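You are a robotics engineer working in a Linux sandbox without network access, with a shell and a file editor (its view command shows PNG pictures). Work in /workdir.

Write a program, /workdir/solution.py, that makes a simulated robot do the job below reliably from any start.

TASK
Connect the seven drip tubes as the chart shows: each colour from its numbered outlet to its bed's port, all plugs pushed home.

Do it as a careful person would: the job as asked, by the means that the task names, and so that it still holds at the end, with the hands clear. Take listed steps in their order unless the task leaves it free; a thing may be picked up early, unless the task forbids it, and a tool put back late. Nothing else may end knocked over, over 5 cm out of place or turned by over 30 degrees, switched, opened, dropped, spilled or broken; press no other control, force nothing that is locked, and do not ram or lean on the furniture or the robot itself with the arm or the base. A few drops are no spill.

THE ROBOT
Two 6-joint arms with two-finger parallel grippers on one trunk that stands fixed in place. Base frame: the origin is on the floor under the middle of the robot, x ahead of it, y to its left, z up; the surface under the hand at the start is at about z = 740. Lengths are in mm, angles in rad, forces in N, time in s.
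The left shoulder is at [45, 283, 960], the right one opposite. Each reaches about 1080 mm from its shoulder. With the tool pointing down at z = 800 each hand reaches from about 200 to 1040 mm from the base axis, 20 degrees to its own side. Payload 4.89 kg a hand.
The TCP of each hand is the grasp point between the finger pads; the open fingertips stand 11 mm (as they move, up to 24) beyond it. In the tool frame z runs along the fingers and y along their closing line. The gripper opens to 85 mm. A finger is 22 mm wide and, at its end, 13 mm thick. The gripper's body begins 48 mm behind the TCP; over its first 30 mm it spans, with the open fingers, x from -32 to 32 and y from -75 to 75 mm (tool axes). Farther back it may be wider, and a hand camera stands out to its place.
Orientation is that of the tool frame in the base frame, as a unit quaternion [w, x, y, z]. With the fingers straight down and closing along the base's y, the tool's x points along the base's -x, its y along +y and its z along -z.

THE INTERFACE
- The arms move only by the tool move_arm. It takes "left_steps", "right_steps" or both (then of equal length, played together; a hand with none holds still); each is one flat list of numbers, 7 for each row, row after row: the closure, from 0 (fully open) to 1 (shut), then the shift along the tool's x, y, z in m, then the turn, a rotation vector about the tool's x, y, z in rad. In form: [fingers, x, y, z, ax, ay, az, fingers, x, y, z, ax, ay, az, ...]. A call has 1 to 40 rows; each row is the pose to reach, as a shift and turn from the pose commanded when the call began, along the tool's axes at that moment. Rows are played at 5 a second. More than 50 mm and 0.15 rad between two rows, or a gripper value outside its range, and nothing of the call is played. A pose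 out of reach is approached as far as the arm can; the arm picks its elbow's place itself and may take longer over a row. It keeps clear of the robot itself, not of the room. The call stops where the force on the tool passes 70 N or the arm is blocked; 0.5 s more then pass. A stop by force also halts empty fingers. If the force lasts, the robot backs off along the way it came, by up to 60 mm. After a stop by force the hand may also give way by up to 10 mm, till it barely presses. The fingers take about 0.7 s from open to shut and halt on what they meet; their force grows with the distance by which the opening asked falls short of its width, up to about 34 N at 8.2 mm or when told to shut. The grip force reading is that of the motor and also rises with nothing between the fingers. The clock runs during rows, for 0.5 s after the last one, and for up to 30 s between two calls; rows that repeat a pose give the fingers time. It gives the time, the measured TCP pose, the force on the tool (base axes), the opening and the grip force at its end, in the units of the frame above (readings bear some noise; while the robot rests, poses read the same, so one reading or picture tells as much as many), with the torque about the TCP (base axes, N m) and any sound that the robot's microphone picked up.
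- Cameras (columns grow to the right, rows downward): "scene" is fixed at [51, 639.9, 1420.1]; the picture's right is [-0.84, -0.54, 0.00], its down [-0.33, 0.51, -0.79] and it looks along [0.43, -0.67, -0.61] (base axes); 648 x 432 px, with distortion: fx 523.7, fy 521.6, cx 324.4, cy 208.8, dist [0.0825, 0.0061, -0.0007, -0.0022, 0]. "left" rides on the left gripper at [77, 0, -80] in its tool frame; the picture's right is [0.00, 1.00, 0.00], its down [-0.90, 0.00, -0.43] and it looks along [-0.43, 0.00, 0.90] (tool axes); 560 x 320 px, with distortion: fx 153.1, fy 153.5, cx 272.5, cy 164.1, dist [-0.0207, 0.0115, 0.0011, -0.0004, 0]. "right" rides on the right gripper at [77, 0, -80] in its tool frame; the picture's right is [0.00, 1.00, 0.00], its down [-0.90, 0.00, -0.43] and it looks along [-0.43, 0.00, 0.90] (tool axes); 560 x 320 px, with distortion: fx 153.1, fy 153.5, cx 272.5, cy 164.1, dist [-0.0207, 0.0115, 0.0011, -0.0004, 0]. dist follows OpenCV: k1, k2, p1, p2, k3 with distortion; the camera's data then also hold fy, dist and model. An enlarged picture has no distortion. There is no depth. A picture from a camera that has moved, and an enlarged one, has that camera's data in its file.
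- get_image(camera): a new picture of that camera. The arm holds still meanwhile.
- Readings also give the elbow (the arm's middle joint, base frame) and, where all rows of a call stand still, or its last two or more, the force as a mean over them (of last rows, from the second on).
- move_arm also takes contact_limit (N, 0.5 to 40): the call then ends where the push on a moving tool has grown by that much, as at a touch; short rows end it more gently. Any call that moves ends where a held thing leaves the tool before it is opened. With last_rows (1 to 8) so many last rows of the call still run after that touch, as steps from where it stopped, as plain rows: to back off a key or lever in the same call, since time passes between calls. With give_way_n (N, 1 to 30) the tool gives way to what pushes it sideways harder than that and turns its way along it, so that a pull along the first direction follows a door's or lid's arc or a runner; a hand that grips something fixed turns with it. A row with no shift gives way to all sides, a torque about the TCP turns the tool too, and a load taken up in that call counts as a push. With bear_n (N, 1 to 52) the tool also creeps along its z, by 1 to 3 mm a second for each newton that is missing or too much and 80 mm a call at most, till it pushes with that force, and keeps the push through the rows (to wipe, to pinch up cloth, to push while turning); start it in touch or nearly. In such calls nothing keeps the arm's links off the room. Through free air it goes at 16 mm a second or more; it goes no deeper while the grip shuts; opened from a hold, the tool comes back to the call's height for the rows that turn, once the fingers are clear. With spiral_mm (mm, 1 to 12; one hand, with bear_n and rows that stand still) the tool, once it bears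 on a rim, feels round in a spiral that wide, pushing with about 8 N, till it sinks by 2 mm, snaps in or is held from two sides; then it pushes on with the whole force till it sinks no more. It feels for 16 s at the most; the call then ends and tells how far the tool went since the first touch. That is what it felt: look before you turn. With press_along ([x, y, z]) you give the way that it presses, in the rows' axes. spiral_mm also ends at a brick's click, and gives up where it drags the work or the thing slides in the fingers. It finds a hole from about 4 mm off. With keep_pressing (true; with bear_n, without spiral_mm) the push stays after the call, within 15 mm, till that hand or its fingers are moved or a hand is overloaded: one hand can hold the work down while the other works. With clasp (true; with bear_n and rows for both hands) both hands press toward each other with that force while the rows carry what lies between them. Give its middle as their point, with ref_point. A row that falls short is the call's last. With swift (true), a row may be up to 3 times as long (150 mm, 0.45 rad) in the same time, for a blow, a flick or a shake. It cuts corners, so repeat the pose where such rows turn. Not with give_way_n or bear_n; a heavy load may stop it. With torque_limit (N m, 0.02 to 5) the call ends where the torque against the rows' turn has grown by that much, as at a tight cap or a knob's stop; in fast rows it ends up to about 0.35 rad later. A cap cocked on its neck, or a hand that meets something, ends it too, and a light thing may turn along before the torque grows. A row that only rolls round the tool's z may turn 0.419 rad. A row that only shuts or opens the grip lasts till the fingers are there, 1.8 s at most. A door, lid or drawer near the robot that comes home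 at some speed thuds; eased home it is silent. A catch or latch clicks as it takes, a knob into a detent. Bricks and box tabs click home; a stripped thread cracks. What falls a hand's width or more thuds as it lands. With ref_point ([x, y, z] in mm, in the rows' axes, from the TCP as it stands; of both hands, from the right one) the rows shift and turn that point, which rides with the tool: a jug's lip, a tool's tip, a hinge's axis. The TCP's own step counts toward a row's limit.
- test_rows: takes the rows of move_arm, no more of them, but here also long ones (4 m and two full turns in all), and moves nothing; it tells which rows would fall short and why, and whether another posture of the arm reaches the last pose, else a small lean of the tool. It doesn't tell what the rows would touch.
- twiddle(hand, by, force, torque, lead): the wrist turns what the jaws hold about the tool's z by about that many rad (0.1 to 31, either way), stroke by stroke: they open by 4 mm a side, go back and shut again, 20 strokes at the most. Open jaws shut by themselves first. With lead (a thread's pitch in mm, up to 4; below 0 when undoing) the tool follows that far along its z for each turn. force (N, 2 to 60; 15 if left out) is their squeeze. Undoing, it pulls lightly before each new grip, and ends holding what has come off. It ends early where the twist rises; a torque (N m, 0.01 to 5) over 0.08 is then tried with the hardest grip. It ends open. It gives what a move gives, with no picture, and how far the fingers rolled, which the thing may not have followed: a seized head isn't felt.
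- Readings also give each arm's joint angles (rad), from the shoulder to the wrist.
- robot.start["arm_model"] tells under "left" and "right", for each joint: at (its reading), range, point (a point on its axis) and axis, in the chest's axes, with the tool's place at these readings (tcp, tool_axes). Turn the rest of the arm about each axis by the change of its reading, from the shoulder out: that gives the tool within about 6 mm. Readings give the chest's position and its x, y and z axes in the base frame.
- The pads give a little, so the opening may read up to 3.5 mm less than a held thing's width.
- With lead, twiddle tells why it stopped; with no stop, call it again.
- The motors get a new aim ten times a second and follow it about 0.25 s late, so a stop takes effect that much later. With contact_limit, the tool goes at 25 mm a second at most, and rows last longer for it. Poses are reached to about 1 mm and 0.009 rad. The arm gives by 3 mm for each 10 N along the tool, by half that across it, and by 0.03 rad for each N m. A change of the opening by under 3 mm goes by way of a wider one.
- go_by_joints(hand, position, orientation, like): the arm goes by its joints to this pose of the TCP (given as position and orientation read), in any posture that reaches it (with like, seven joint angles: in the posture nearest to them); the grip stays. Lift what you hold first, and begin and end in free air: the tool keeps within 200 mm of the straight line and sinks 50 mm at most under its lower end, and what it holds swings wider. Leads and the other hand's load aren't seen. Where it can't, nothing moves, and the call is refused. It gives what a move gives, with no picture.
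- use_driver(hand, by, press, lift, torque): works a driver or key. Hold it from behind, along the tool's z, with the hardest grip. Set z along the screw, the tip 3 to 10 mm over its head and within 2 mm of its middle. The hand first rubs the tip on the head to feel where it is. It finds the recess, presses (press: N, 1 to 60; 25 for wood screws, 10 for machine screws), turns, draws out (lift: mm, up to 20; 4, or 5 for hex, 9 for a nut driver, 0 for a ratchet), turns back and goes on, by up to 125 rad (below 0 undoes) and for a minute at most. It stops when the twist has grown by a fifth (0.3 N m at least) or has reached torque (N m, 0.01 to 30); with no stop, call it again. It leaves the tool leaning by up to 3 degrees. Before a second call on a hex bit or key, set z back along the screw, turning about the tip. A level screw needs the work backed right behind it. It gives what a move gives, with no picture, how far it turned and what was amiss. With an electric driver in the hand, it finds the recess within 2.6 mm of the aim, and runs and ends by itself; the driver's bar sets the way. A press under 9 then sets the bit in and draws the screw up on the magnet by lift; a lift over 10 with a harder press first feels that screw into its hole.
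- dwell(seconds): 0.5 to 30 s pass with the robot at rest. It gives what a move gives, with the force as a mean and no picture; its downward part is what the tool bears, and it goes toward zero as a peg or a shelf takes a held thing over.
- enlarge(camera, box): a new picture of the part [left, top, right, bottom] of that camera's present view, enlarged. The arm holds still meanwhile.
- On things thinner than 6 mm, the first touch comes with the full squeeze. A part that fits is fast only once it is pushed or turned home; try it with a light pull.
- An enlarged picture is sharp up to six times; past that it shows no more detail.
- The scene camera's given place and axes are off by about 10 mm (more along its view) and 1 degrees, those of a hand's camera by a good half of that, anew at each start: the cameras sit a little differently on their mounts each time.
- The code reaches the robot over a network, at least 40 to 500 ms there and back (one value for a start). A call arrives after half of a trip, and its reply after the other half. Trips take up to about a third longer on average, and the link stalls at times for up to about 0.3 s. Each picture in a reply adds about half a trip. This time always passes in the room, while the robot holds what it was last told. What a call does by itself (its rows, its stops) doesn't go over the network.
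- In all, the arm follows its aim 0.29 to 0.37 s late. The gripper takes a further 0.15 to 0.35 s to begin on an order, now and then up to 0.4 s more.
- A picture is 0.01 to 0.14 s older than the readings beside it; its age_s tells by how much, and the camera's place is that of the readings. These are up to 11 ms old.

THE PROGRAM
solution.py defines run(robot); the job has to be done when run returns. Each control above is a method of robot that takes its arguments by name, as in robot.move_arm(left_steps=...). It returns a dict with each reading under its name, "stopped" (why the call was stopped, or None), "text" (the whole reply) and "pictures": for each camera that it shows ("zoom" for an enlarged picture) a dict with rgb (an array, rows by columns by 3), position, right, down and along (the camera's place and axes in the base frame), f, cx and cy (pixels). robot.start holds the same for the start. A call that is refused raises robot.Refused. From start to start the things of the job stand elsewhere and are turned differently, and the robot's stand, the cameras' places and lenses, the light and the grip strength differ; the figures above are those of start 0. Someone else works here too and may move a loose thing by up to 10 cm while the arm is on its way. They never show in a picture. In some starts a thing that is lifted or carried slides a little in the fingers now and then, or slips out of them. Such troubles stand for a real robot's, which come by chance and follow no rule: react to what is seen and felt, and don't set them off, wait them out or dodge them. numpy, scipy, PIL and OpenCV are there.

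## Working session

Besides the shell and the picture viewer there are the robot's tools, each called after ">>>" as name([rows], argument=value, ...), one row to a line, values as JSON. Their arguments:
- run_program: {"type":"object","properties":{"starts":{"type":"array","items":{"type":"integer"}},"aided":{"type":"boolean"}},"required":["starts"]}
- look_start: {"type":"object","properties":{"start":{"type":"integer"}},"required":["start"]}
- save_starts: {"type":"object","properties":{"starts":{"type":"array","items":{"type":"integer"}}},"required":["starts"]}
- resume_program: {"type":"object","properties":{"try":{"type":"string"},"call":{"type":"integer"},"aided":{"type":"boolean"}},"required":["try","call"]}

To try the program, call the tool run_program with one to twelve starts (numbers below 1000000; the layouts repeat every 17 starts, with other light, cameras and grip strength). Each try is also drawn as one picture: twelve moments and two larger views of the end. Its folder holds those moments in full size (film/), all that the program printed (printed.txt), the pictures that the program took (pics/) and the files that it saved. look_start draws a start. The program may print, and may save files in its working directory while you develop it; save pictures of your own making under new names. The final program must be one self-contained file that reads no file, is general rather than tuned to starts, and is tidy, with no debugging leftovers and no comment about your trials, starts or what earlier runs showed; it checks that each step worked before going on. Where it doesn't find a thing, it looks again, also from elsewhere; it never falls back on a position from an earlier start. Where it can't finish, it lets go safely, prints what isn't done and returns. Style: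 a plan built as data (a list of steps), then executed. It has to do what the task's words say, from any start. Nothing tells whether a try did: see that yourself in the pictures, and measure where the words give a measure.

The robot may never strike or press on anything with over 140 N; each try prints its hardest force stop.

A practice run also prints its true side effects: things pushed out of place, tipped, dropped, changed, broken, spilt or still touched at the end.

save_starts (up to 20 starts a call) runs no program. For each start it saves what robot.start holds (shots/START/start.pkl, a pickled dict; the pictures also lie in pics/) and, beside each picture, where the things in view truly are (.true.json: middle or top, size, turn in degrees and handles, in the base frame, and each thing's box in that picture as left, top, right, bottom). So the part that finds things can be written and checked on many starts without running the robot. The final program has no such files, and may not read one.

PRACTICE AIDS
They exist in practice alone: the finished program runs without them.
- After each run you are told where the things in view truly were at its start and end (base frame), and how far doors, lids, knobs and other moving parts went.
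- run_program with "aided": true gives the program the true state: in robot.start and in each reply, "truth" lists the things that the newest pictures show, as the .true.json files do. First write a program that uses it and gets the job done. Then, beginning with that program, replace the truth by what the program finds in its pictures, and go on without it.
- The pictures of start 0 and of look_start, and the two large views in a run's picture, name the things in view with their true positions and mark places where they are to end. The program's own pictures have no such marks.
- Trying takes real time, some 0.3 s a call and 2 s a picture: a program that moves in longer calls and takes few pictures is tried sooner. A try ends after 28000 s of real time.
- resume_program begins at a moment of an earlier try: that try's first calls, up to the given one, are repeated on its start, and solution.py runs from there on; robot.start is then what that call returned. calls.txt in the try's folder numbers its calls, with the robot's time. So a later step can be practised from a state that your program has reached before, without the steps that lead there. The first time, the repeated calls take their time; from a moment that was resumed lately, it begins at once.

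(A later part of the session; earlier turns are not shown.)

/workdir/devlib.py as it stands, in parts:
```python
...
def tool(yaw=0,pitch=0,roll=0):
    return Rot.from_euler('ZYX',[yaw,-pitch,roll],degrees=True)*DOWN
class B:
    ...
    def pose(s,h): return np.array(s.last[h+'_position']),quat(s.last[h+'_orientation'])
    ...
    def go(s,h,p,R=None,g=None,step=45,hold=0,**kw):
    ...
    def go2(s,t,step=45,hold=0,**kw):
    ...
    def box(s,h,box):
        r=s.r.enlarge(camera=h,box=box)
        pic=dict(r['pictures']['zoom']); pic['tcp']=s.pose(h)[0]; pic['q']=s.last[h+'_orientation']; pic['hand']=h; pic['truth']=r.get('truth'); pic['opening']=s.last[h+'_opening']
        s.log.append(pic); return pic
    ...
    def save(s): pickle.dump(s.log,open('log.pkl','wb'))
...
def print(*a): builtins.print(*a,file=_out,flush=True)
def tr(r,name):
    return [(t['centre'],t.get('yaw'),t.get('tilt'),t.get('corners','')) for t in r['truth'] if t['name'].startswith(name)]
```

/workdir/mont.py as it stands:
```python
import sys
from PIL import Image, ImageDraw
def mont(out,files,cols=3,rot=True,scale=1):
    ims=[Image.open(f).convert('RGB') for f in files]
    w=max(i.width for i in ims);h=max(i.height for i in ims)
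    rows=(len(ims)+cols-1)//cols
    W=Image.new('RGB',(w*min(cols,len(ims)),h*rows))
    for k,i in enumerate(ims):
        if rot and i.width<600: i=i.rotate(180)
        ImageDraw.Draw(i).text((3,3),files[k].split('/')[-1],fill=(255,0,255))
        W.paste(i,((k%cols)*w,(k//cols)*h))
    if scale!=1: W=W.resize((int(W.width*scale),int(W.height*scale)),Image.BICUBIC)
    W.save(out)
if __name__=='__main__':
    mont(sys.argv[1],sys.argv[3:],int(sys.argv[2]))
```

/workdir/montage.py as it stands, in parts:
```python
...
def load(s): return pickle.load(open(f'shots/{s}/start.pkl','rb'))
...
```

>>> run_program(starts=[0,1,2,3,4,5,6,7,8,9,10,11])

```text
start 0: the program ran to its end; ended at 3 s after 3 calls; force stops 0; side effects: none; picture: runs/008_start0/film.png
truly, at the start (base frame, mm): red drip tube middle [416.0, 104.0, 744.0]; red plug middle [517.0, 88.0, 747.0], turned -85.0 degrees; red plug middle [513.0, 136.0, 747.0], turned -85.0 degrees; blue drip tube middle [385.0, -27.0, 744.0]; blue plug middle [489.0, -44.0, 747.0], turned -85.0 degrees; blue plug middle [474.0, 27.0, 747.0], turned -74.0 degrees; yellow drip tube middle [390.0, 308.0, 744.0]; yellow plug middle [488.0, 294.0, 747.0], turned -91.0 degrees; yellow plug middle [489.0, 342.0, 747.0], turned -91.0 degrees; green drip tube middle [391.0, 175.0, 744.0]; green plug middle [493.0, 184.0, 747.0], turned -71.0 degrees; green plug middle [478.0, 229.0, 747.0], turned -72.0 degrees; orange drip tube middle [268.0, -189.0, 744.0]; orange plug middle [369.0, -176.0, 747.0], turned -96.0 degrees; orange plug middle [364.0, -223.0, 747.0], turned -96.0 degrees; purple drip tube middle [405.0, -137.0, 744.0]
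truly, at the end (base frame, mm): red drip tube middle [416.0, 104.0, 744.0]; red plug middle [517.0, 88.0, 747.0], turned -85.0 degrees; red plug middle [513.0, 136.0, 747.0], turned -85.0 degrees; blue drip tube middle [385.0, -27.0, 744.0]; blue plug middle [489.0, -44.0, 747.0], turned -85.0 degrees; blue plug middle [474.0, 27.0, 747.0], turned -74.0 degrees; yellow drip tube middle [390.0, 308.0, 744.0]; yellow plug middle [488.0, 294.0, 747.0], turned -91.0 degrees; yellow plug middle [489.0, 342.0, 747.0], turned -91.0 degrees; green drip tube middle [391.0, 175.0, 744.0]; green plug middle [493.0, 184.0, 747.0], turned -71.0 degrees; green plug middle [478.0, 229.0, 747.0], turned -72.0 degrees; orange drip tube middle [268.0, -189.0, 744.0]; orange plug middle [369.0, -176.0, 747.0], turned -96.0 degrees; orange plug middle [364.0, -223.0, 747.0], turned -96.0 degrees; purple drip tube middle [405.0, -137.0, 744.0]

start 1: the program ran to its end; ended at 4 s after 3 calls; force stops 0; side effects: none; picture: runs/008_start1/film.png
truly, at the start (base frame, mm): red drip tube middle [576.0, 54.0, 746.0]; red plug middle [676.0, 61.0, 747.0], turned -73.0 degrees; red plug middle [662.0, 107.0, 748.0], turned -73.0 degrees; blue drip tube middle [567.0, -105.0, 746.0]; blue plug middle [667.0, -134.0, 747.0], turned -82.0 degrees; blue plug middle [660.0, -86.0, 747.0], turned -83.0 degrees; yellow drip tube middle [540.0, 223.0, 744.0]; yellow plug middle [641.0, 239.0, 747.0], turned -67.0 degrees; yellow plug middle [622.0, 283.0, 747.0], turned -67.0 degrees; green drip tube middle [541.0, -12.0, 744.0]; green plug middle [642.0, 10.0, 747.0], turned -60.0 degrees; green plug middle [618.0, 51.0, 747.0], turned -60.0 degrees; orange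 drip tube middle [564.0, -269.0, 747.0]; orange plug middle [655.0, -249.0, 747.0], turned -93.0 degrees; orange plug middle [653.0, -297.0, 747.0], turned -93.0 degrees; purple drip tube middle [414.0, -229.0, 744.0]
truly, at the end (base frame, mm): red drip tube middle [576.0, 54.0, 746.0]; red plug middle [676.0, 61.0, 747.0], turned -73.0 degrees; red plug middle [662.0, 107.0, 748.0], turned -73.0 degrees; blue drip tube middle [567.0, -105.0, 746.0]; blue plug middle [667.0, -134.0, 747.0], turned -82.0 degrees; blue plug middle [660.0, -86.0, 747.0], turned -83.0 degrees; yellow drip tube middle [540.0, 223.0, 744.0]; yellow plug middle [641.0, 239.0, 747.0], turned -67.0 degrees; yellow plug middle [622.0, 283.0, 747.0], turned -67.0 degrees; green drip tube middle [541.0, -12.0, 744.0]; green plug middle [642.0, 10.0, 747.0], turned -60.0 degrees; green plug middle [618.0, 51.0, 747.0], turned -60.0 degrees; orange drip tube middle [564.0, -269.0, 747.0]; orange plug middle [655.0, -249.0, 747.0], turned -93.0 degrees; orange plug middle [653.0, -297.0, 747.0], turned -93.0 degrees; purple drip tube middle [414.0, -229.0, 744.0]

start 2: the program ran to its end; ended at 2 s after 3 calls; force stops 0; side effects: none; picture: runs/008_start2/film.png
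truly, at the start (base frame, mm): red drip tube middle [477.0, 174.0, 744.0]; red plug middle [570.0, 134.0, 747.0], turned -99.0 degrees; red plug middle [578.0, 181.0, 747.0], turned -99.0 degrees; blue drip tube middle [498.0, -157.0, 744.0]; blue plug middle [581.0, -217.0, 747.0], turned -112.0 degrees; blue plug middle [599.0, -173.0, 747.0], turned -112.0 degrees; yellow drip tube middle [340.0, 169.0, 745.0]; yellow plug middle [447.0, 177.0, 748.0], turned -70.0 degrees; yellow plug middle [406.0, 256.0, 747.0], turned -52.0 degrees; green drip tube middle [380.0, 55.0, 744.0]; green plug middle [475.0, 17.0, 747.0], turned -98.0 degrees; green plug middle [481.0, 65.0, 747.0], turned -98.0 degrees; orange drip tube middle [508.0, -260.0, 744.0]; orange plug middle [609.0, -271.0, 747.0], turned -110.0 degrees; orange plug middle [593.0, -316.0, 747.0], turned -110.0 degrees; purple drip tube middle [320.0, -281.0, 744.0]
truly, at the end (base frame, mm): red drip tube middle [477.0, 174.0, 744.0]; red plug middle [570.0, 134.0, 747.0], turned -99.0 degrees; red plug middle [578.0, 181.0, 747.0], turned -99.0 degrees; blue drip tube middle [498.0, -157.0, 744.0]; blue plug middle [581.0, -217.0, 747.0], turned -112.0 degrees; blue plug middle [599.0, -173.0, 747.0], turned -112.0 degrees; yellow drip tube middle [340.0, 169.0, 745.0]; yellow plug middle [447.0, 177.0, 748.0], turned -70.0 degrees; yellow plug middle [406.0, 256.0, 747.0], turned -52.0 degrees; green drip tube middle [380.0, 55.0, 744.0]; green plug middle [475.0, 17.0, 747.0], turned -98.0 degrees; green plug middle [481.0, 65.0, 747.0], turned -98.0 degrees; orange drip tube middle [508.0, -260.0, 744.0]; orange plug middle [609.0, -271.0, 747.0], turned -110.0 degrees; orange plug middle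 [593.0, -316.0, 747.0], turned -110.0 degrees; purple drip tube middle [320.0, -281.0, 744.0]

start 3: the program ran to its end; ended at 3 s after 3 calls; force stops 0; side effects: none; picture: runs/008_start3/film.png
truly, at the start (base frame, mm): red drip tube middle [450.0, 127.0, 744.0]; red plug middle [530.0, 58.0, 747.0], turned -102.0 degrees; red plug middle [539.0, 105.0, 747.0], turned -101.0 degrees; blue drip tube middle [336.0, 32.0, 744.0]; blue plug middle [408.0, -43.0, 752.0], turned -122.0 degrees; blue plug middle [437.0, 13.0, 747.0], turned -116.0 degrees; yellow drip tube middle [388.0, 259.0, 744.0]; yellow plug middle [480.0, 216.0, 747.0], turned -101.0 degrees; yellow plug middle [490.0, 263.0, 747.0], turned -101.0 degrees; green drip tube middle [450.0, 250.0, 755.0]; green plug middle [401.0, 167.0, 752.0], turned -41.0 degrees; green plug middle [424.0, 158.0, 753.0], turned -7.0 degrees; orange drip tube middle [471.0, -193.0, 744.0]; orange plug middle [535.0, -114.0, 747.0], turned -53.0 degrees; orange plug middle [563.0, -152.0, 747.0], turned -52.0 degrees; purple drip tube middle [364.0, -245.0, 745.0]
truly, at the end (base frame, mm): red drip tube middle [450.0, 127.0, 744.0]; red plug middle [530.0, 58.0, 747.0], turned -102.0 degrees; red plug middle [539.0, 105.0, 747.0], turned -101.0 degrees; blue drip tube middle [336.0, 32.0, 744.0]; blue plug middle [408.0, -43.0, 752.0], turned -122.0 degrees; blue plug middle [437.0, 13.0, 747.0], turned -116.0 degrees; yellow drip tube middle [388.0, 259.0, 744.0]; yellow plug middle [480.0, 216.0, 747.0], turned -101.0 degrees; yellow plug middle [490.0, 263.0, 747.0], turned -101.0 degrees; green drip tube middle [450.0, 250.0, 755.0]; green plug middle [401.0, 167.0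, 752.0], turned -41.0 degrees; green plug middle [424.0, 158.0, 753.0], turned -7.0 degrees; orange drip tube middle [471.0, -193.0, 744.0]; orange plug middle [535.0, -114.0, 747.0], turned -53.0 degrees; orange plug middle [563.0, -152.0, 747.0], turned -52.0 degrees; purple drip tube middle [364.0, -245.0, 745.0]

start 4: the program ran to its end; ended at 3 s after 3 calls; force stops 0; side effects: none; picture: runs/008_start4/film.png
truly, at the start (base frame, mm): red drip tube middle [409.0, 183.0, 744.0]; red plug middle [504.0, 147.0, 747.0], turned -97.0 degrees; red plug middle [510.0, 195.0, 747.0], turned -97.0 degrees; blue drip tube middle [422.0, -193.0, 744.0]; blue plug middle [516.0, -151.0, 747.0], turned -52.0 degrees; blue plug middle [479.0, -106.0, 747.0], turned -47.0 degrees; yellow drip tube middle [237.0, 234.0, 744.0]; yellow plug middle [315.0, 166.0, 747.0], turned -116.0 degrees; yellow plug middle [340.0, 225.0, 747.0], turned -110.0 degrees; green drip tube middle [424.0, 72.0, 744.0]; green plug middle [522.0, 45.0, 747.0], turned -92.0 degrees; green plug middle [524.0, 93.0, 747.0], turned -92.0 degrees; orange drip tube middle [402.0, -259.0, 746.0]; orange plug middle [488.0, -308.0, 748.0], turned -133.0 degrees; orange plug middle [470.0, -334.0, 747.0], turned -125.0 degrees; purple drip tube middle [249.0, -361.0, 744.0]
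truly, at the end (base frame, mm): red drip tube middle [409.0, 183.0, 744.0]; red plug middle [504.0, 147.0, 747.0], turned -97.0 degrees; red plug middle [510.0, 195.0, 747.0], turned -97.0 degrees; blue drip tube middle [422.0, -193.0, 744.0]; blue plug middle [516.0, -151.0, 747.0], turned -52.0 degrees; blue plug middle [479.0, -106.0, 747.0], turned -47.0 degrees; yellow drip tube middle [237.0, 234.0, 744.0]; yellow plug middle [315.0, 166.0, 747.0], turned -116.0 degrees; yellow plug middle [340.0, 225.0, 747.0], turned -110.0 degrees; green drip tube middle [424.0, 72.0, 744.0]; green plug middle [522.0, 45.0, 747.0], turned -92.0 degrees; green plug middle [524.0, 93.0, 747.0], turned -92.0 degrees; orange drip tube middle [402.0, -259.0, 746.0]; orange plug middle [488.0, -308.0, 748.0], turned -133.0 degrees; orange plug middle [470.0, -334.0, 747.0], turned -125.0 degrees; purple drip tube middle [249.0, -361.0, 744.0]

start 5: the program ran to its end; ended at 4 s after 3 calls; force stops 0; side effects: none; picture: runs/008_start5/film.png
truly, at the start (base frame, mm): red drip tube middle [510.0, 278.0, 744.0]; red plug middle [610.0, 257.0, 747.0], turned -88.0 degrees; red plug middle [609.0, 305.0, 747.0], turned -88.0 degrees; blue drip tube middle [482.0, 115.0, 750.0]; blue plug middle [553.0, 51.0, 748.0], turned 39.0 degrees; blue plug middle [571.0, 75.0, 748.0], turned 73.0 degrees; yellow drip tube middle [546.0, 378.0, 744.0]; yellow plug middle [640.0, 383.0, 747.0], turned -87.0 degrees; yellow plug middle [638.0, 431.0, 747.0], turned -87.0 degrees; green drip tube middle [483.0, 120.0, 746.0]; green plug middle [581.0, 163.0, 747.0], turned -51.0 degrees; green plug middle [523.0, 218.0, 748.0], turned -38.0 degrees; orange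 drip tube middle [521.0, -133.0, 747.0]; orange plug middle [585.0, -52.0, 747.0], turned -56.0 degrees; orange plug middle [611.0, -92.0, 747.0], turned -56.0 degrees; purple drip tube middle [475.0, -231.0, 744.0]
truly, at the end (base frame, mm): red drip tube middle [510.0, 278.0, 744.0]; red plug middle [610.0, 257.0, 747.0], turned -88.0 degrees; red plug middle [609.0, 305.0, 747.0], turned -88.0 degrees; blue drip tube middle [482.0, 115.0, 750.0]; blue plug middle [553.0, 51.0, 748.0], turned 39.0 degrees; blue plug middle [571.0, 75.0, 748.0], turned 73.0 degrees; yellow drip tube middle [546.0, 378.0, 744.0]; yellow plug middle [640.0, 383.0, 747.0], turned -87.0 degrees; yellow plug middle [638.0, 431.0, 747.0], turned -87.0 degrees; green drip tube middle [483.0, 120.0, 746.0]; green plug middle [581.0, 163.0, 747.0], turned -51.0 degrees; green plug middle [523.0, 218.0, 748.0], turned -38.0 degrees; orange drip tube middle [521.0, -133.0, 747.0]; orange plug middle [585.0, -52.0, 747.0], turned -56.0 degrees; orange plug middle [611.0, -92.0, 747.0], turned -56.0 degrees; purple drip tube middle [475.0, -231.0, 744.0]

start 6: the program ran to its end; ended at 3 s after 3 calls; force stops 0; side effects: none; picture: runs/008_start6/film.png
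truly, at the start (base frame, mm): red drip tube middle [357.0, 240.0, 746.0]; red plug middle [447.0, 191.0, 747.0], turned -105.0 degrees; red plug middle [456.0, 229.0, 748.0], turned -111.0 degrees; blue drip tube middle [517.0, 84.0, 745.0]; blue plug middle [607.0, 40.0, 747.0], turned -106.0 degrees; blue plug middle [620.0, 86.0, 747.0], turned -106.0 degrees; yellow drip tube middle [425.0, 276.0, 744.0]; yellow plug middle [517.0, 319.0, 747.0], turned -51.0 degrees; yellow plug middle [487.0, 357.0, 747.0], turned -51.0 degrees; green drip tube middle [454.0, 102.0, 744.0]; green plug middle [548.0, 64.0, 747.0], turned -99.0 degrees; green plug middle [556.0, 111.0, 747.0], turned -99.0 degrees; orange drip tube middle [523.0, -116.0, 746.0]; orange plug middle [596.0, -49.0, 747.0], turned -56.0 degrees; orange plug middle [623.0, -88.0, 747.0], turned -55.0 degrees; purple drip tube middle [388.0, -181.0, 744.0]
truly, at the end (base frame, mm): red drip tube middle [357.0, 240.0, 746.0]; red plug middle [447.0, 191.0, 747.0], turned -105.0 degrees; red plug middle [456.0, 229.0, 748.0], turned -111.0 degrees; blue drip tube middle [517.0, 84.0, 745.0]; blue plug middle [607.0, 40.0, 747.0], turned -106.0 degrees; blue plug middle [620.0, 86.0, 747.0], turned -106.0 degrees; yellow drip tube middle [425.0, 276.0, 744.0]; yellow plug middle [517.0, 319.0, 747.0], turned -51.0 degrees; yellow plug middle [487.0, 357.0, 747.0], turned -51.0 degrees; green drip tube middle [454.0, 102.0, 744.0]; green plug middle [548.0, 64.0, 747.0], turned -99.0 degrees; green plug middle [556.0, 111.0, 747.0], turned -99.0 degrees; orange drip tube middle [523.0, -116.0, 746.0]; orange plug middle [596.0, -49.0, 747.0], turned -56.0 degrees; orange plug middle [623.0, -88.0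, 747.0], turned -55.0 degrees; purple drip tube middle [388.0, -181.0, 744.0]

start 7: the program ran to its end; ended at 3 s after 3 calls; force stops 0; side effects: none; picture: runs/008_start7/film.png
truly, at the start (base frame, mm): red drip tube middle [474.0, 198.0, 751.0]; red plug middle [554.0, 136.0, 747.0], turned -113.0 degrees; red plug middle [573.0, 180.0, 747.0], turned -113.0 degrees; blue drip tube middle [444.0, 5.0, 744.0]; blue plug middle [545.0, 10.0, 747.0], turned -74.0 degrees; blue plug middle [532.0, 56.0, 747.0], turned -74.0 degrees; yellow drip tube middle [322.0, 210.0, 744.0]; yellow plug middle [423.0, 225.0, 747.0], turned -68.0 degrees; yellow plug middle [405.0, 269.0, 747.0], turned -68.0 degrees; green drip tube middle [393.0, 181.0, 744.0]; green plug middle [467.0, 153.0, 747.0], turned -125.0 degrees; green plug middle [495.0, 192.0, 747.0], turned -125.0 degrees; orange drip tube middle [475.0, -207.0, 750.0]; orange plug middle [567.0, -247.0, 747.0], turned -127.0 degrees; orange plug middle [538.0, -286.0, 748.0], turned -127.0 degrees; purple drip tube middle [371.0, -322.0, 744.0]
truly, at the end (base frame, mm): red drip tube middle [474.0, 198.0, 751.0]; red plug middle [554.0, 136.0, 747.0], turned -113.0 degrees; red plug middle [573.0, 180.0, 747.0], turned -113.0 degrees; blue drip tube middle [444.0, 5.0, 744.0]; blue plug middle [545.0, 10.0, 747.0], turned -74.0 degrees; blue plug middle [532.0, 56.0, 747.0], turned -74.0 degrees; yellow drip tube middle [322.0, 210.0, 744.0]; yellow plug middle [423.0, 225.0, 747.0], turned -68.0 degrees; yellow plug middle [405.0, 269.0, 747.0], turned -68.0 degrees; green drip tube middle [393.0, 181.0, 744.0]; green plug middle [467.0, 153.0, 747.0], turned -125.0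 degrees; green plug middle [495.0, 192.0, 747.0], turned -125.0 degrees; orange drip tube middle [475.0, -207.0, 750.0]; orange plug middle [567.0, -247.0, 747.0], turned -127.0 degrees; orange plug middle [538.0, -286.0, 748.0], turned -127.0 degrees; purple drip tube middle [371.0, -322.0, 744.0]

start 8: the program ran to its end; ended at 2 s after 3 calls; force stops 0; side effects: none; picture: runs/008_start8/film.png
truly, at the start (base frame, mm): red drip tube middle [416.0, 100.0, 744.0]; red plug middle [508.0, 57.0, 747.0], turned -102.0 degrees; red plug middle [518.0, 104.0, 747.0], turned -102.0 degrees; blue drip tube middle [412.0, -81.0, 747.0]; blue plug middle [513.0, -83.0, 748.0], turned -77.0 degrees; blue plug middle [502.0, -36.0, 747.0], turned -77.0 degrees; yellow drip tube middle [399.0, 252.0, 744.0]; yellow plug middle [488.0, 210.0, 747.0], turned -108.0 degrees; yellow plug middle [503.0, 255.0, 747.0], turned -108.0 degrees; green drip tube middle [298.0, -50.0, 744.0]; green plug middle [400.0, -61.0, 747.0], turned -83.0 degrees; green plug middle [393.0, -13.0, 747.0], turned -83.0 degrees; orange drip tube middle [409.0, -255.0, 744.0]; orange plug middle [502.0, -217.0, 747.0], turned -83.0 degrees; orange plug middle [512.0, -272.0, 747.0], turned -86.0 degrees; purple drip tube middle [370.0, -306.0, 748.0]
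truly, at the end (base frame, mm): red drip tube middle [416.0, 100.0, 744.0]; red plug middle [508.0, 57.0, 747.0], turned -102.0 degrees; red plug middle [518.0, 104.0, 747.0], turned -102.0 degrees; blue drip tube middle [412.0, -81.0, 747.0]; blue plug middle [513.0, -83.0, 748.0], turned -77.0 degrees; blue plug middle [502.0, -36.0, 747.0], turned -77.0 degrees; yellow drip tube middle [399.0, 252.0, 744.0]; yellow plug middle [488.0, 210.0, 747.0], turned -108.0 degrees; yellow plug middle [503.0, 255.0, 747.0], turned -108.0 degrees; green drip tube middle [298.0, -50.0, 744.0]; green plug middle [400.0, -61.0, 747.0], turned -83.0 degrees; green plug middle [393.0, -13.0, 747.0], turned -83.0 degrees; orange drip tube middle [409.0, -255.0, 744.0]; orange plug middle [502.0, -217.0, 747.0], turned -83.0 degrees; orange plug middle [512.0, -272.0, 747.0], turned -86.0 degrees; purple drip tube middle [370.0, -306.0, 748.0]

start 9: the program ran to its end; ended at 3 s after 3 calls; force stops 0; side effects: none; picture: runs/008_start9/film.png
truly, at the start (base frame, mm): red drip tube middle [560.0, 311.0, 744.0]; red plug middle [651.0, 351.0, 747.0], turned -58.0 degrees; red plug middle [626.0, 392.0, 747.0], turned -58.0 degrees; blue drip tube middle [557.0, -6.0, 750.0]; blue plug middle [659.0, -6.0, 748.0], turned -77.0 degrees; blue plug middle [648.0, 39.0, 748.0], turned -77.0 degrees; yellow drip tube middle [417.0, 379.0, 744.0]; yellow plug middle [499.0, 319.0, 747.0], turned -112.0 degrees; yellow plug middle [518.0, 363.0, 747.0], turned -113.0 degrees; green drip tube middle [508.0, 140.0, 744.0]; green plug middle [600.0, 184.0, 747.0], turned -51.0 degrees; green plug middle [569.0, 221.0, 747.0], turned -51.0 degrees; orange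 drip tube middle [389.0, -91.0, 745.0]; orange plug middle [486.0, -61.0, 750.0], turned -86.0 degrees; orange plug middle [489.0, -100.0, 747.0], turned -82.0 degrees; purple drip tube middle [496.0, -55.0, 748.0]
truly, at the end (base frame, mm): red drip tube middle [560.0, 311.0, 744.0]; red plug middle [651.0, 351.0, 747.0], turned -58.0 degrees; red plug middle [626.0, 392.0, 747.0], turned -58.0 degrees; blue drip tube middle [557.0, -6.0, 750.0]; blue plug middle [659.0, -6.0, 748.0], turned -77.0 degrees; blue plug middle [648.0, 39.0, 748.0], turned -77.0 degrees; yellow drip tube middle [417.0, 379.0, 744.0]; yellow plug middle [499.0, 319.0, 747.0], turned -112.0 degrees; yellow plug middle [518.0, 363.0, 747.0], turned -113.0 degrees; green drip tube middle [508.0, 140.0, 744.0]; green plug middle [600.0, 184.0, 747.0], turned -51.0 degrees; green plug middle [569.0, 221.0, 747.0], turned -51.0 degrees; orange drip tube middle [389.0, -91.0, 745.0]; orange plug middle [486.0, -61.0, 750.0], turned -86.0 degrees; orange plug middle [489.0, -100.0, 747.0], turned -82.0 degrees; purple drip tube middle [496.0, -55.0, 748.0]

start 10: the program ran to its end; ended at 3 s after 3 calls; force stops 0; side effects: none; picture: runs/008_start10/film.png
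truly, at the start (base frame, mm): red drip tube middle [408.0, 244.0, 744.0]; red plug middle [509.0, 257.0, 747.0], turned -69.0 degrees; red plug middle [492.0, 302.0, 747.0], turned -69.0 degrees; blue drip tube middle [510.0, 223.0, 744.0]; blue plug middle [595.0, 199.0, 747.0], turned -112.0 degrees; blue plug middle [613.0, 244.0, 747.0], turned -112.0 degrees; yellow drip tube middle [482.0, 389.0, 744.0]; yellow plug middle [583.0, 401.0, 747.0], turned -70.0 degrees; yellow plug middle [567.0, 446.0, 747.0], turned -70.0 degrees; green drip tube middle [499.0, 43.0, 754.0]; green plug middle [599.0, 54.0, 748.0], turned -69.0 degrees; green plug middle [582.0, 98.0, 748.0], turned -71.0 degrees; orange drip tube middle [496.0, -10.0, 744.0]; orange plug middle [596.0, -5.0, 747.0], turned -101.0 degrees; orange plug middle [591.0, -45.0, 747.0], turned -97.0 degrees; purple drip tube middle [452.0, -152.0, 744.0]
truly, at the end (base frame, mm): red drip tube middle [408.0, 244.0, 744.0]; red plug middle [509.0, 257.0, 747.0], turned -69.0 degrees; red plug middle [492.0, 302.0, 747.0], turned -69.0 degrees; blue drip tube middle [510.0, 223.0, 744.0]; blue plug middle [595.0, 199.0, 747.0], turned -112.0 degrees; blue plug middle [613.0, 244.0, 747.0], turned -112.0 degrees; yellow drip tube middle [482.0, 389.0, 744.0]; yellow plug middle [583.0, 401.0, 747.0], turned -70.0 degrees; yellow plug middle [567.0, 446.0, 747.0], turned -70.0 degrees; green drip tube middle [499.0, 43.0, 754.0]; green plug middle [599.0, 54.0, 748.0], turned -69.0 degrees; green plug middle [582.0, 98.0, 748.0], turned -71.0 degrees; orange drip tube middle [496.0, -10.0, 744.0]; orange plug middle [596.0, -5.0, 747.0], turned -101.0 degrees; orange plug middle [591.0, -45.0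, 747.0], turned -97.0 degrees; purple drip tube middle [452.0, -152.0, 744.0]

start 11: the program ran to its end; ended at 3 s after 3 calls; force stops 0; side effects: none; picture: runs/008_start11/film.png
truly, at the start (base frame, mm): red drip tube middle [298.0, 184.0, 744.0]; red plug middle [384.0, 128.0, 747.0], turned -109.0 degrees; red plug middle [400.0, 174.0, 747.0], turned -109.0 degrees; blue drip tube middle [356.0, -2.0, 744.0]; blue plug middle [453.0, -33.0, 747.0], turned -94.0 degrees; blue plug middle [457.0, 15.0, 747.0], turned -94.0 degrees; yellow drip tube middle [460.0, 195.0, 744.0]; yellow plug middle [559.0, 162.0, 747.0], turned -87.0 degrees; yellow plug middle [557.0, 210.0, 747.0], turned -87.0 degrees; green drip tube middle [447.0, 97.0, 744.0]; green plug middle [544.0, 74.0, 747.0], turned -95.0 degrees; green plug middle [548.0, 122.0, 747.0], turned -95.0 degrees; orange drip tube middle [454.0, -96.0, 744.0]; orange plug middle [551.0, -125.0, 747.0], turned -121.0 degrees; orange plug middle [527.0, -167.0, 747.0], turned -121.0 degrees; purple drip tube middle [443.0, -305.0, 744.0]
truly, at the end (base frame, mm): red drip tube middle [298.0, 184.0, 744.0]; red plug middle [384.0, 128.0, 747.0], turned -109.0 degrees; red plug middle [400.0, 174.0, 747.0], turned -109.0 degrees; blue drip tube middle [356.0, -2.0, 744.0]; blue plug middle [453.0, -33.0, 747.0], turned -94.0 degrees; blue plug middle [457.0, 15.0, 747.0], turned -94.0 degrees; yellow drip tube middle [460.0, 195.0, 744.0]; yellow plug middle [559.0, 162.0, 747.0], turned -87.0 degrees; yellow plug middle [557.0, 210.0, 747.0], turned -87.0 degrees; green drip tube middle [447.0, 97.0, 744.0]; green plug middle [544.0, 74.0, 747.0], turned -95.0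 degrees; green plug middle [548.0, 122.0, 747.0], turned -95.0 degrees; orange drip tube middle [454.0, -96.0, 744.0]; orange plug middle [551.0, -125.0, 747.0], turned -121.0 degrees; orange plug middle [527.0, -167.0, 747.0], turned -121.0 degrees; purple drip tube middle [443.0, -305.0, 744.0]
```

```bash
cd /workdir; ls -l --time-style=full-iso runs/008_start*/log.pkl | awk '{print $7,$9}'; python3 mont.py v/a.png 4 $(for s in 0 1 2 3 5 7 9 10; do ls runs/008_start$s/pics/*zoom.png; done); python3 -c "
from PIL import Image
i=Image.open('/workdir/v/a.png');i.resize((i.width*3//4,i.height*3//4),Image.LANCZOS).save('/workdir/v/a.png')"
```

```text
10:59:12.180932614 runs/008_start0/log.pkl
11:00:27.531597772 runs/008_start1/log.pkl
11:00:31.092115313 runs/008_start10/log.pkl
10:59:12.444809650 runs/008_start11/log.pkl
10:59:50.004483413 runs/008_start2/log.pkl
10:59:12.776907504 runs/008_start3/log.pkl
10:59:55.907842376 runs/008_start4/log.pkl
11:00:28.000543746 runs/008_start5/log.pkl
10:59:50.554447286 runs/008_start6/log.pkl
10:59:51.816412713 runs/008_start7/log.pkl
11:00:29.227508064 runs/008_start8/log.pkl
10:59:13.132313778 runs/008_start9/log.pkl
```

View /workdir/v/a.png

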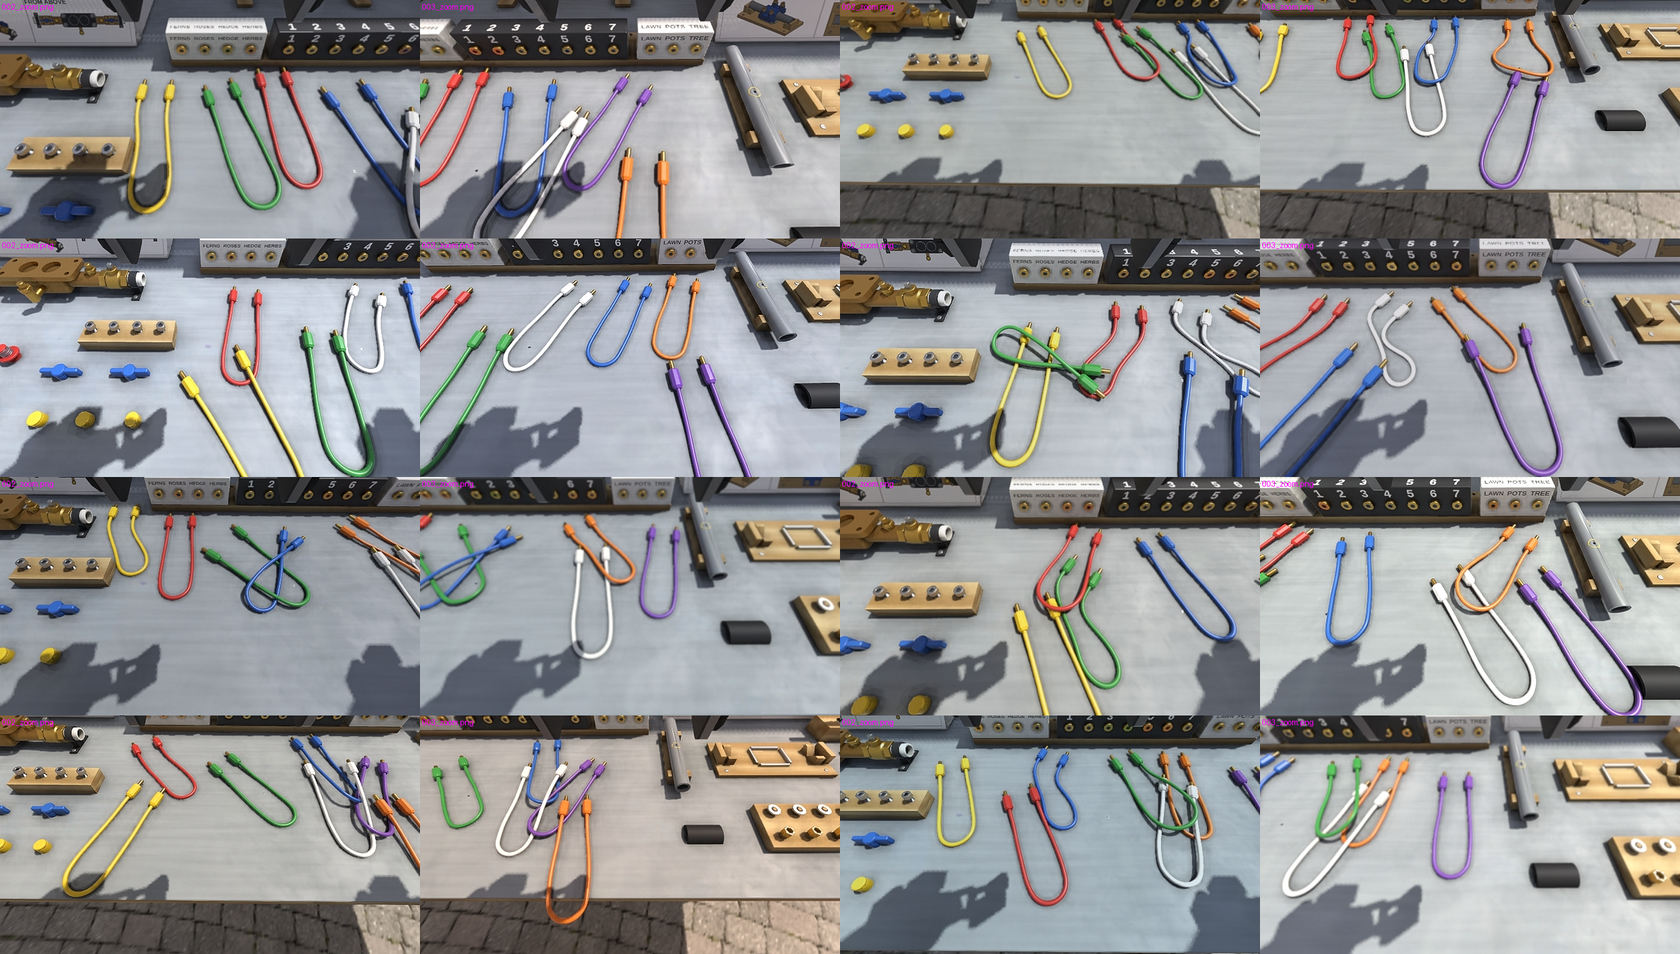

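```bash
cd /workdir; cat > plugdim.py <<'E'
import pickle,numpy as np,cv2
from scipy.spatial.transform import Rotation as Rot
from scipy.optimize import minimize
cal=np.load('cal0.npy')
def cam(p):
    c=cal[:6] if p['hand']=='left' else cal[6:12]
    R=np.array([p['right'],p['down'],p['along']]).T
    U,_,V=np.linalg.svd(R);R=U@V
    return np.array(p['position'])+R@c[:3],R@Rot.from_rotvec(c[3:6]).as_matrix()
def proj(p,P):
    o,R=cam(p);q=(P-o)@R
    return q[...,:2]/q[...,2:]*p['f']+[p['cx'],p['cy']]
a=pickle.load(open('runs/005_start0/log.pkl','rb')); b=pickle.load(open('runs/004_start0/log.pkl','rb'))
pics=[a[6],a[8],b[4],b[6],b[7],b[3]]
def ring(s,r,n=8): 
    t=(np.arange(n)+.5)*2*np.pi/n; k=1/np.cos(np.pi/n)
    return np.c_[np.full(n,s),r*k*np.cos(t),r*k*np.sin(t)]
def parts(v):
    x,y,z,yaw,r,L1,L2,r2,rp,Lp,ch,rt=v
    R=Rot.from_euler('z',yaw,degrees=True)
    T=lambda P:R.apply(P)+[x,y,z]
    return T(np.r_[ring(0,r-ch),ring(-ch,r),ring(-L1,r),ring(-L2,r2)]),T(np.r_[ring(0,rp,24),ring(Lp-1.5,rp,24),ring(Lp,rp-1,24)]),T(np.r_[ring(-L2,rt,24),ring(-L2-10,rt,24)])
def draw(p,P,S=8):
    m=np.zeros((318*2,560*2),np.uint8)
    cv2.fillConvexPoly(m,cv2.convexHull(np.int32((proj(p,P)*2+.5)*16)),255,cv2.LINE_AA,4)
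    return cv2.resize(m,(560,318),interpolation=cv2.INTER_AREA)/255.
M=[]
for p in pics:
    hsv=cv2.cvtColor(p['rgb'],cv2.COLOR_RGB2HSV).astype(float); H=(hsv[...,0]*2+180)%360-180
    red=(abs(H)<12)&(hsv[...,1]>100); br=(H>22)&(H<60)&(hsv[...,1]>100); M.append((red,br))
v0=np.array([520.5,136.5,747,5,7,23,28,4,3,13,1,3])
W=[cv2.dilate(np.uint8((draw(p,parts(v0)[0])+draw(p,parts(v0)[1]))>.5),np.ones((25,25)))>0 for p in pics]
def cost(v):
    c=0
    for p,(red,br),w in zip(pics,M,W):
        B,P,T=[draw(p,x) for x in parts(v)]
        BT=np.maximum(B,T)
        c+=((BT-red)**2*(1-P))[w].sum()
        c+=((P-br)**2*(1-BT))[w].sum()
    return c
r=minimize(cost,v0,method='Powell',options=dict(xtol=.02,maxfev=1500));v=r.x;print(v.round(2),r.fun)
out=[]
for p in pics:
    im=cv2.resize(p['rgb'],None,fx=3,fy=3,interpolation=cv2.INTER_CUBIC)
    for P in parts(v): cv2.polylines(im,[cv2.convexHull(np.int32((proj(p,P)*3+1)*16))],True,(0,255,255),1,cv2.LINE_AA,4)
    c=np.int32(proj(p,np.array([513,136,747.]))*3); im=cv2.copyMakeBorder(im,280,280,280,280,0); out.append(im[c[1]:c[1]+560,c[0]+80:c[0]+480])
cv2.imwrite('v/a.png',np.vstack([np.hstack(out[:3]),np.hstack(out[3:])])[...,::-1])
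E
time python3 plugdim.py
```

```text
[519.92 136.26 746.04   4.19   7.22  22.88  27.8    4.17   2.88  14.53
   0.92   2.76] 2190.5450424949686
real	0m57.145s
user	0m59.392s
sys	0m19.416s
```

View /workdir/v/a.png

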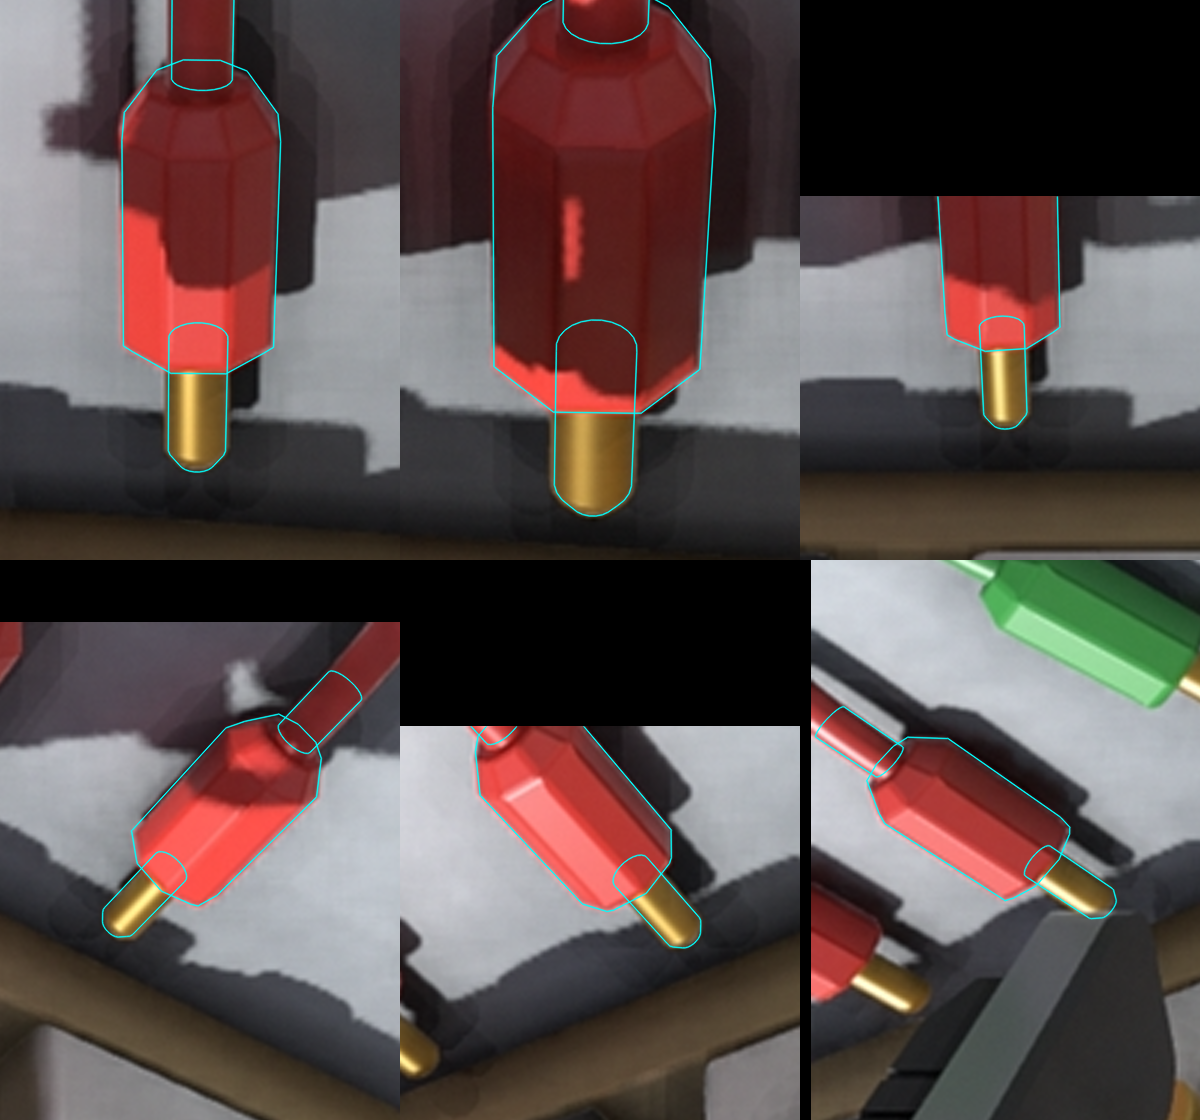

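```bash
cd /workdir; cat >> devlib.py <<'E'
def E(seq,*a): return Rot.from_euler(seq,a if len(a)>1 else a[0],degrees=True)
def plugs(r,name):
    out=[]
    for t in r['truth']:
        if t['name']==name+' plug':
            R=E('ZY',t['yaw']+90,90-t['tilt']); out.append((np.array(t['centre'])+R.apply([-6.5,0,0]),R))
    return out
def hold(G,R,back=0,pitch=15):
    T=R*tool(0,pitch); return np.array(G,float)-T.apply([0,0,20.5+back]),T
E
cat devlib.py > solution.py; cat >> solution.py <<'E'
def run(robot):
    b=B(robot); h='left'
    G,R=plugs(robot.start,'red')[1]
    b.g={'left':.65,'right':.5}
    b.go2({'left':hold(G,R,60),'right':([400,-300,980],tool())},hold=1)
    b.go(h,*hold(G,R,10),hold=1)
    b.go(h,*hold(G,R,-5),step=2,contact_limit=4)
    b.go(h,b.pose(h)[0]+[0,0,.7],g=1,hold=4)
    b.go(h,*hold([400,130,850],E('z',0)),step=25)
    for yaw,up in ((0,0),(0,25),(0,50),(0,-25),(-45,0),(-45,25),(0,0)):
        b.go(h,*hold([420,60,1060],E('ZY',yaw,-up)),step=25,hold=1)
        print(yaw,up,tr(b.box('right',[0,0,560,320]),'red')[1:])
        print(yaw,up,tr(robot.get_image(camera='scene'),'red')[1:])
    b.save()
E
```

```text
(no output)
```

>>> run_program(starts=[0], aided=true)

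```text
start 0: the program ran to its end; ended at 35 s after 26 calls; force stops 0; side effects: dt red tube b is still touched; picture: runs/009_start0/film.png
truly, at the start (base frame, mm): red drip tube middle [416.0, 104.0, 744.0]; red plug middle [517.0, 88.0, 747.0], turned -85.0 degrees; red plug middle [513.0, 136.0, 747.0], turned -85.0 degrees; blue drip tube middle [385.0, -27.0, 744.0]; blue plug middle [489.0, -44.0, 747.0], turned -85.0 degrees; blue plug middle [474.0, 27.0, 747.0], turned -74.0 degrees; yellow drip tube middle [390.0, 308.0, 744.0]; yellow plug middle [488.0, 294.0, 747.0], turned -91.0 degrees; yellow plug middle [489.0, 342.0, 747.0], turned -91.0 degrees; green drip tube middle [391.0, 175.0, 744.0]; green plug middle [493.0, 184.0, 747.0], turned -71.0 degrees; green plug middle [478.0, 229.0, 747.0], turned -72.0 degrees; orange drip tube middle [268.0, -189.0, 744.0]; orange plug middle [369.0, -176.0, 747.0], turned -96.0 degrees; orange plug middle [364.0, -223.0, 747.0], turned -96.0 degrees; purple drip tube middle [405.0, -137.0, 744.0]
truly, at the end (base frame, mm): red drip tube middle [317.0, 52.0, 982.0]; red plug middle [353.0, 14.0, 849.0], turned -164.0 degrees; red plug middle [426.0, 60.0, 1060.0], turned -90.0 degrees; blue drip tube middle [385.0, -27.0, 744.0]; blue plug middle [489.0, -44.0, 747.0], turned -85.0 degrees; blue plug middle [474.0, 27.0, 747.0], turned -74.0 degrees; yellow drip tube middle [390.0, 308.0, 744.0]; yellow plug middle [488.0, 294.0, 747.0], turned -91.0 degrees; yellow plug middle [489.0, 342.0, 747.0], turned -91.0 degrees; green drip tube middle [391.0, 175.0, 744.0]; green plug middle [493.0, 184.0, 747.0], turned -71.0 degrees; green plug middle [478.0, 229.0, 747.0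], turned -72.0 degrees; orange drip tube middle [268.0, -189.0, 744.0]; orange plug middle [369.0, -176.0, 747.0], turned -96.0 degrees; orange plug middle [364.0, -223.0, 747.0], turned -96.0 degrees; purple drip tube middle [405.0, -137.0, 744.0]
```

```bash
cd /workdir; cut -c1-160 runs/009_start0/out.txt | sed 's/\.0//g';  cat runs/009_start0/calls.txt | tail -1; python3 mont.py v/a.png 3 $(ls runs/009_start0/pics/*scene.png | tail -7 | head -6)
```

```text
go2 left 2.5 None [485, 133.4, 824.8] [  5.  -15.1   0. ] F [0.5, 0.2, 0.2] M [-03, 0, 02] open 29.3 0 []
go2 right 2.5 None [401, -300.9, 980] [0. 0. 0.] F [0.3, 0.4, 0.4] M [0, 0, -01] open 42.3 0 []
go 4 None [499.1, 134.3, 776.9] [  5.1 -15.1   0. ] F [0.7, 0.6, 0.7] M [0, -03, -04] open 29.3 0 []
go 6.5 stopped in row 8 (left hand): the force on the tool changed by as much as was asked; the commanded pose now lies on the row's line, as far along as the t
go 8.9 None [502.1, 135.4, 766.6] [  5.  -15.1   0. ] F [0.2, 0.1, 0.2] M [0, 02, -01] open 14.4 34 []
go 11.1 None [394.6, 130.1, 868.7] [  0.  -14.7   0. ] F [0.8, -0.1, -0.5] M [01, 0, -02] open 14.4 33.6 []
go 14.1 None [414.1, 61, 1081.7] [  0.  -15.1  -0.1] F [0.1, 0.7, -0.2] M [02, -02, 0] open 14.4 32.8 []
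0 0 [([342, 18, 848], -169, 24, ''), ([425, 61, 1063], -90, 90, '')]
0 0 [([356, -1, 858], -163, 30, ''), ([425, 61, 1063], -90, 90, '')]
go 16.9 None [407.2, 60.2, 1074.6] [ -0.3 -40.    0.2] F [-0.2, -0.8, -1.7] M [02, 02, 02] open 14.4 33.7 []
0 25 [([361, 8, 805], 167, 28, ''), ([425, 60, 1062], -90, 115, '')]
0 25 [([365, 2, 807], 167, 30, ''), ([425, 60, 1062], -90, 115, '')]
go 19.9 None [401, 58.8, 1069] [  1.  -65.   -0.9] F [0.6, 0.3, -0.2] M [-02, 0, 0] open 14.4 33.9 []
0 50 [([382, -4, 776], 136, 31, ''), ([423, 59, 1065], -90, 140, '')]
0 50 [([382, -3, 775], 137, 30, ''), ([423, 59, 1065], -90, 140, '')]
go 24 None [422.9, 61.2, 1080.3] [0.3 9.9 0.3] F [-0.2, -0.1, -0.7] M [01, -08, 02] open 14.4 34 []
0 -25 [([343, 17, 897], -143, 23, ''), ([425, 61, 1058], -90, 66, '')]
0 -25 [([344, 17, 898], -142, 23, ''), ([425, 61, 1058], -90, 66, '')]
go 27.5 None [417.8, 63, 1079.9] [-45.2 -15.2  -0.1] F [-0.1, -0.6, -0.3] M [-02, -03, 01] open 14.4 34.1 []
-45 0 [([334, 64, 854], 151, 29, ''), ([426, 55, 1061], -135, 90, '')]
-45 0 [([343, 73, 851], 153, 27, ''), ([425, 55, 1061], -135, 90, '')]
go 30.4 None [409.9, 69.4, 1076.2] [-45.1 -39.9   0.1] F [0.8, 0.1, 0.4] M [01, -01, 02] open 14.4 33.6 []
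-45 25 [([332, 57, 809], 120, 30, ''), ([423, 57, 1063], -135, 115, '')]
-45 25 [([345, 59, 808], 124, 29, ''), ([423, 57, 1063], -135, 115, '')]
go 33.9 None [414.5, 60.2, 1079.8] [ -0.  -15.2   0.2] F [0.2, -1.2, -0.1] M [01, -01, 01] open 14.4 33.5 []
0 0 [([344, 5, 848], -170, 26, ''), ([426, 60, 1060], -90, 90, '')]
0 0 [([353, 15, 849], -164, 27, ''), ([426, 60, 1060], -90, 90, '')]
26 34.7 s get_image
```

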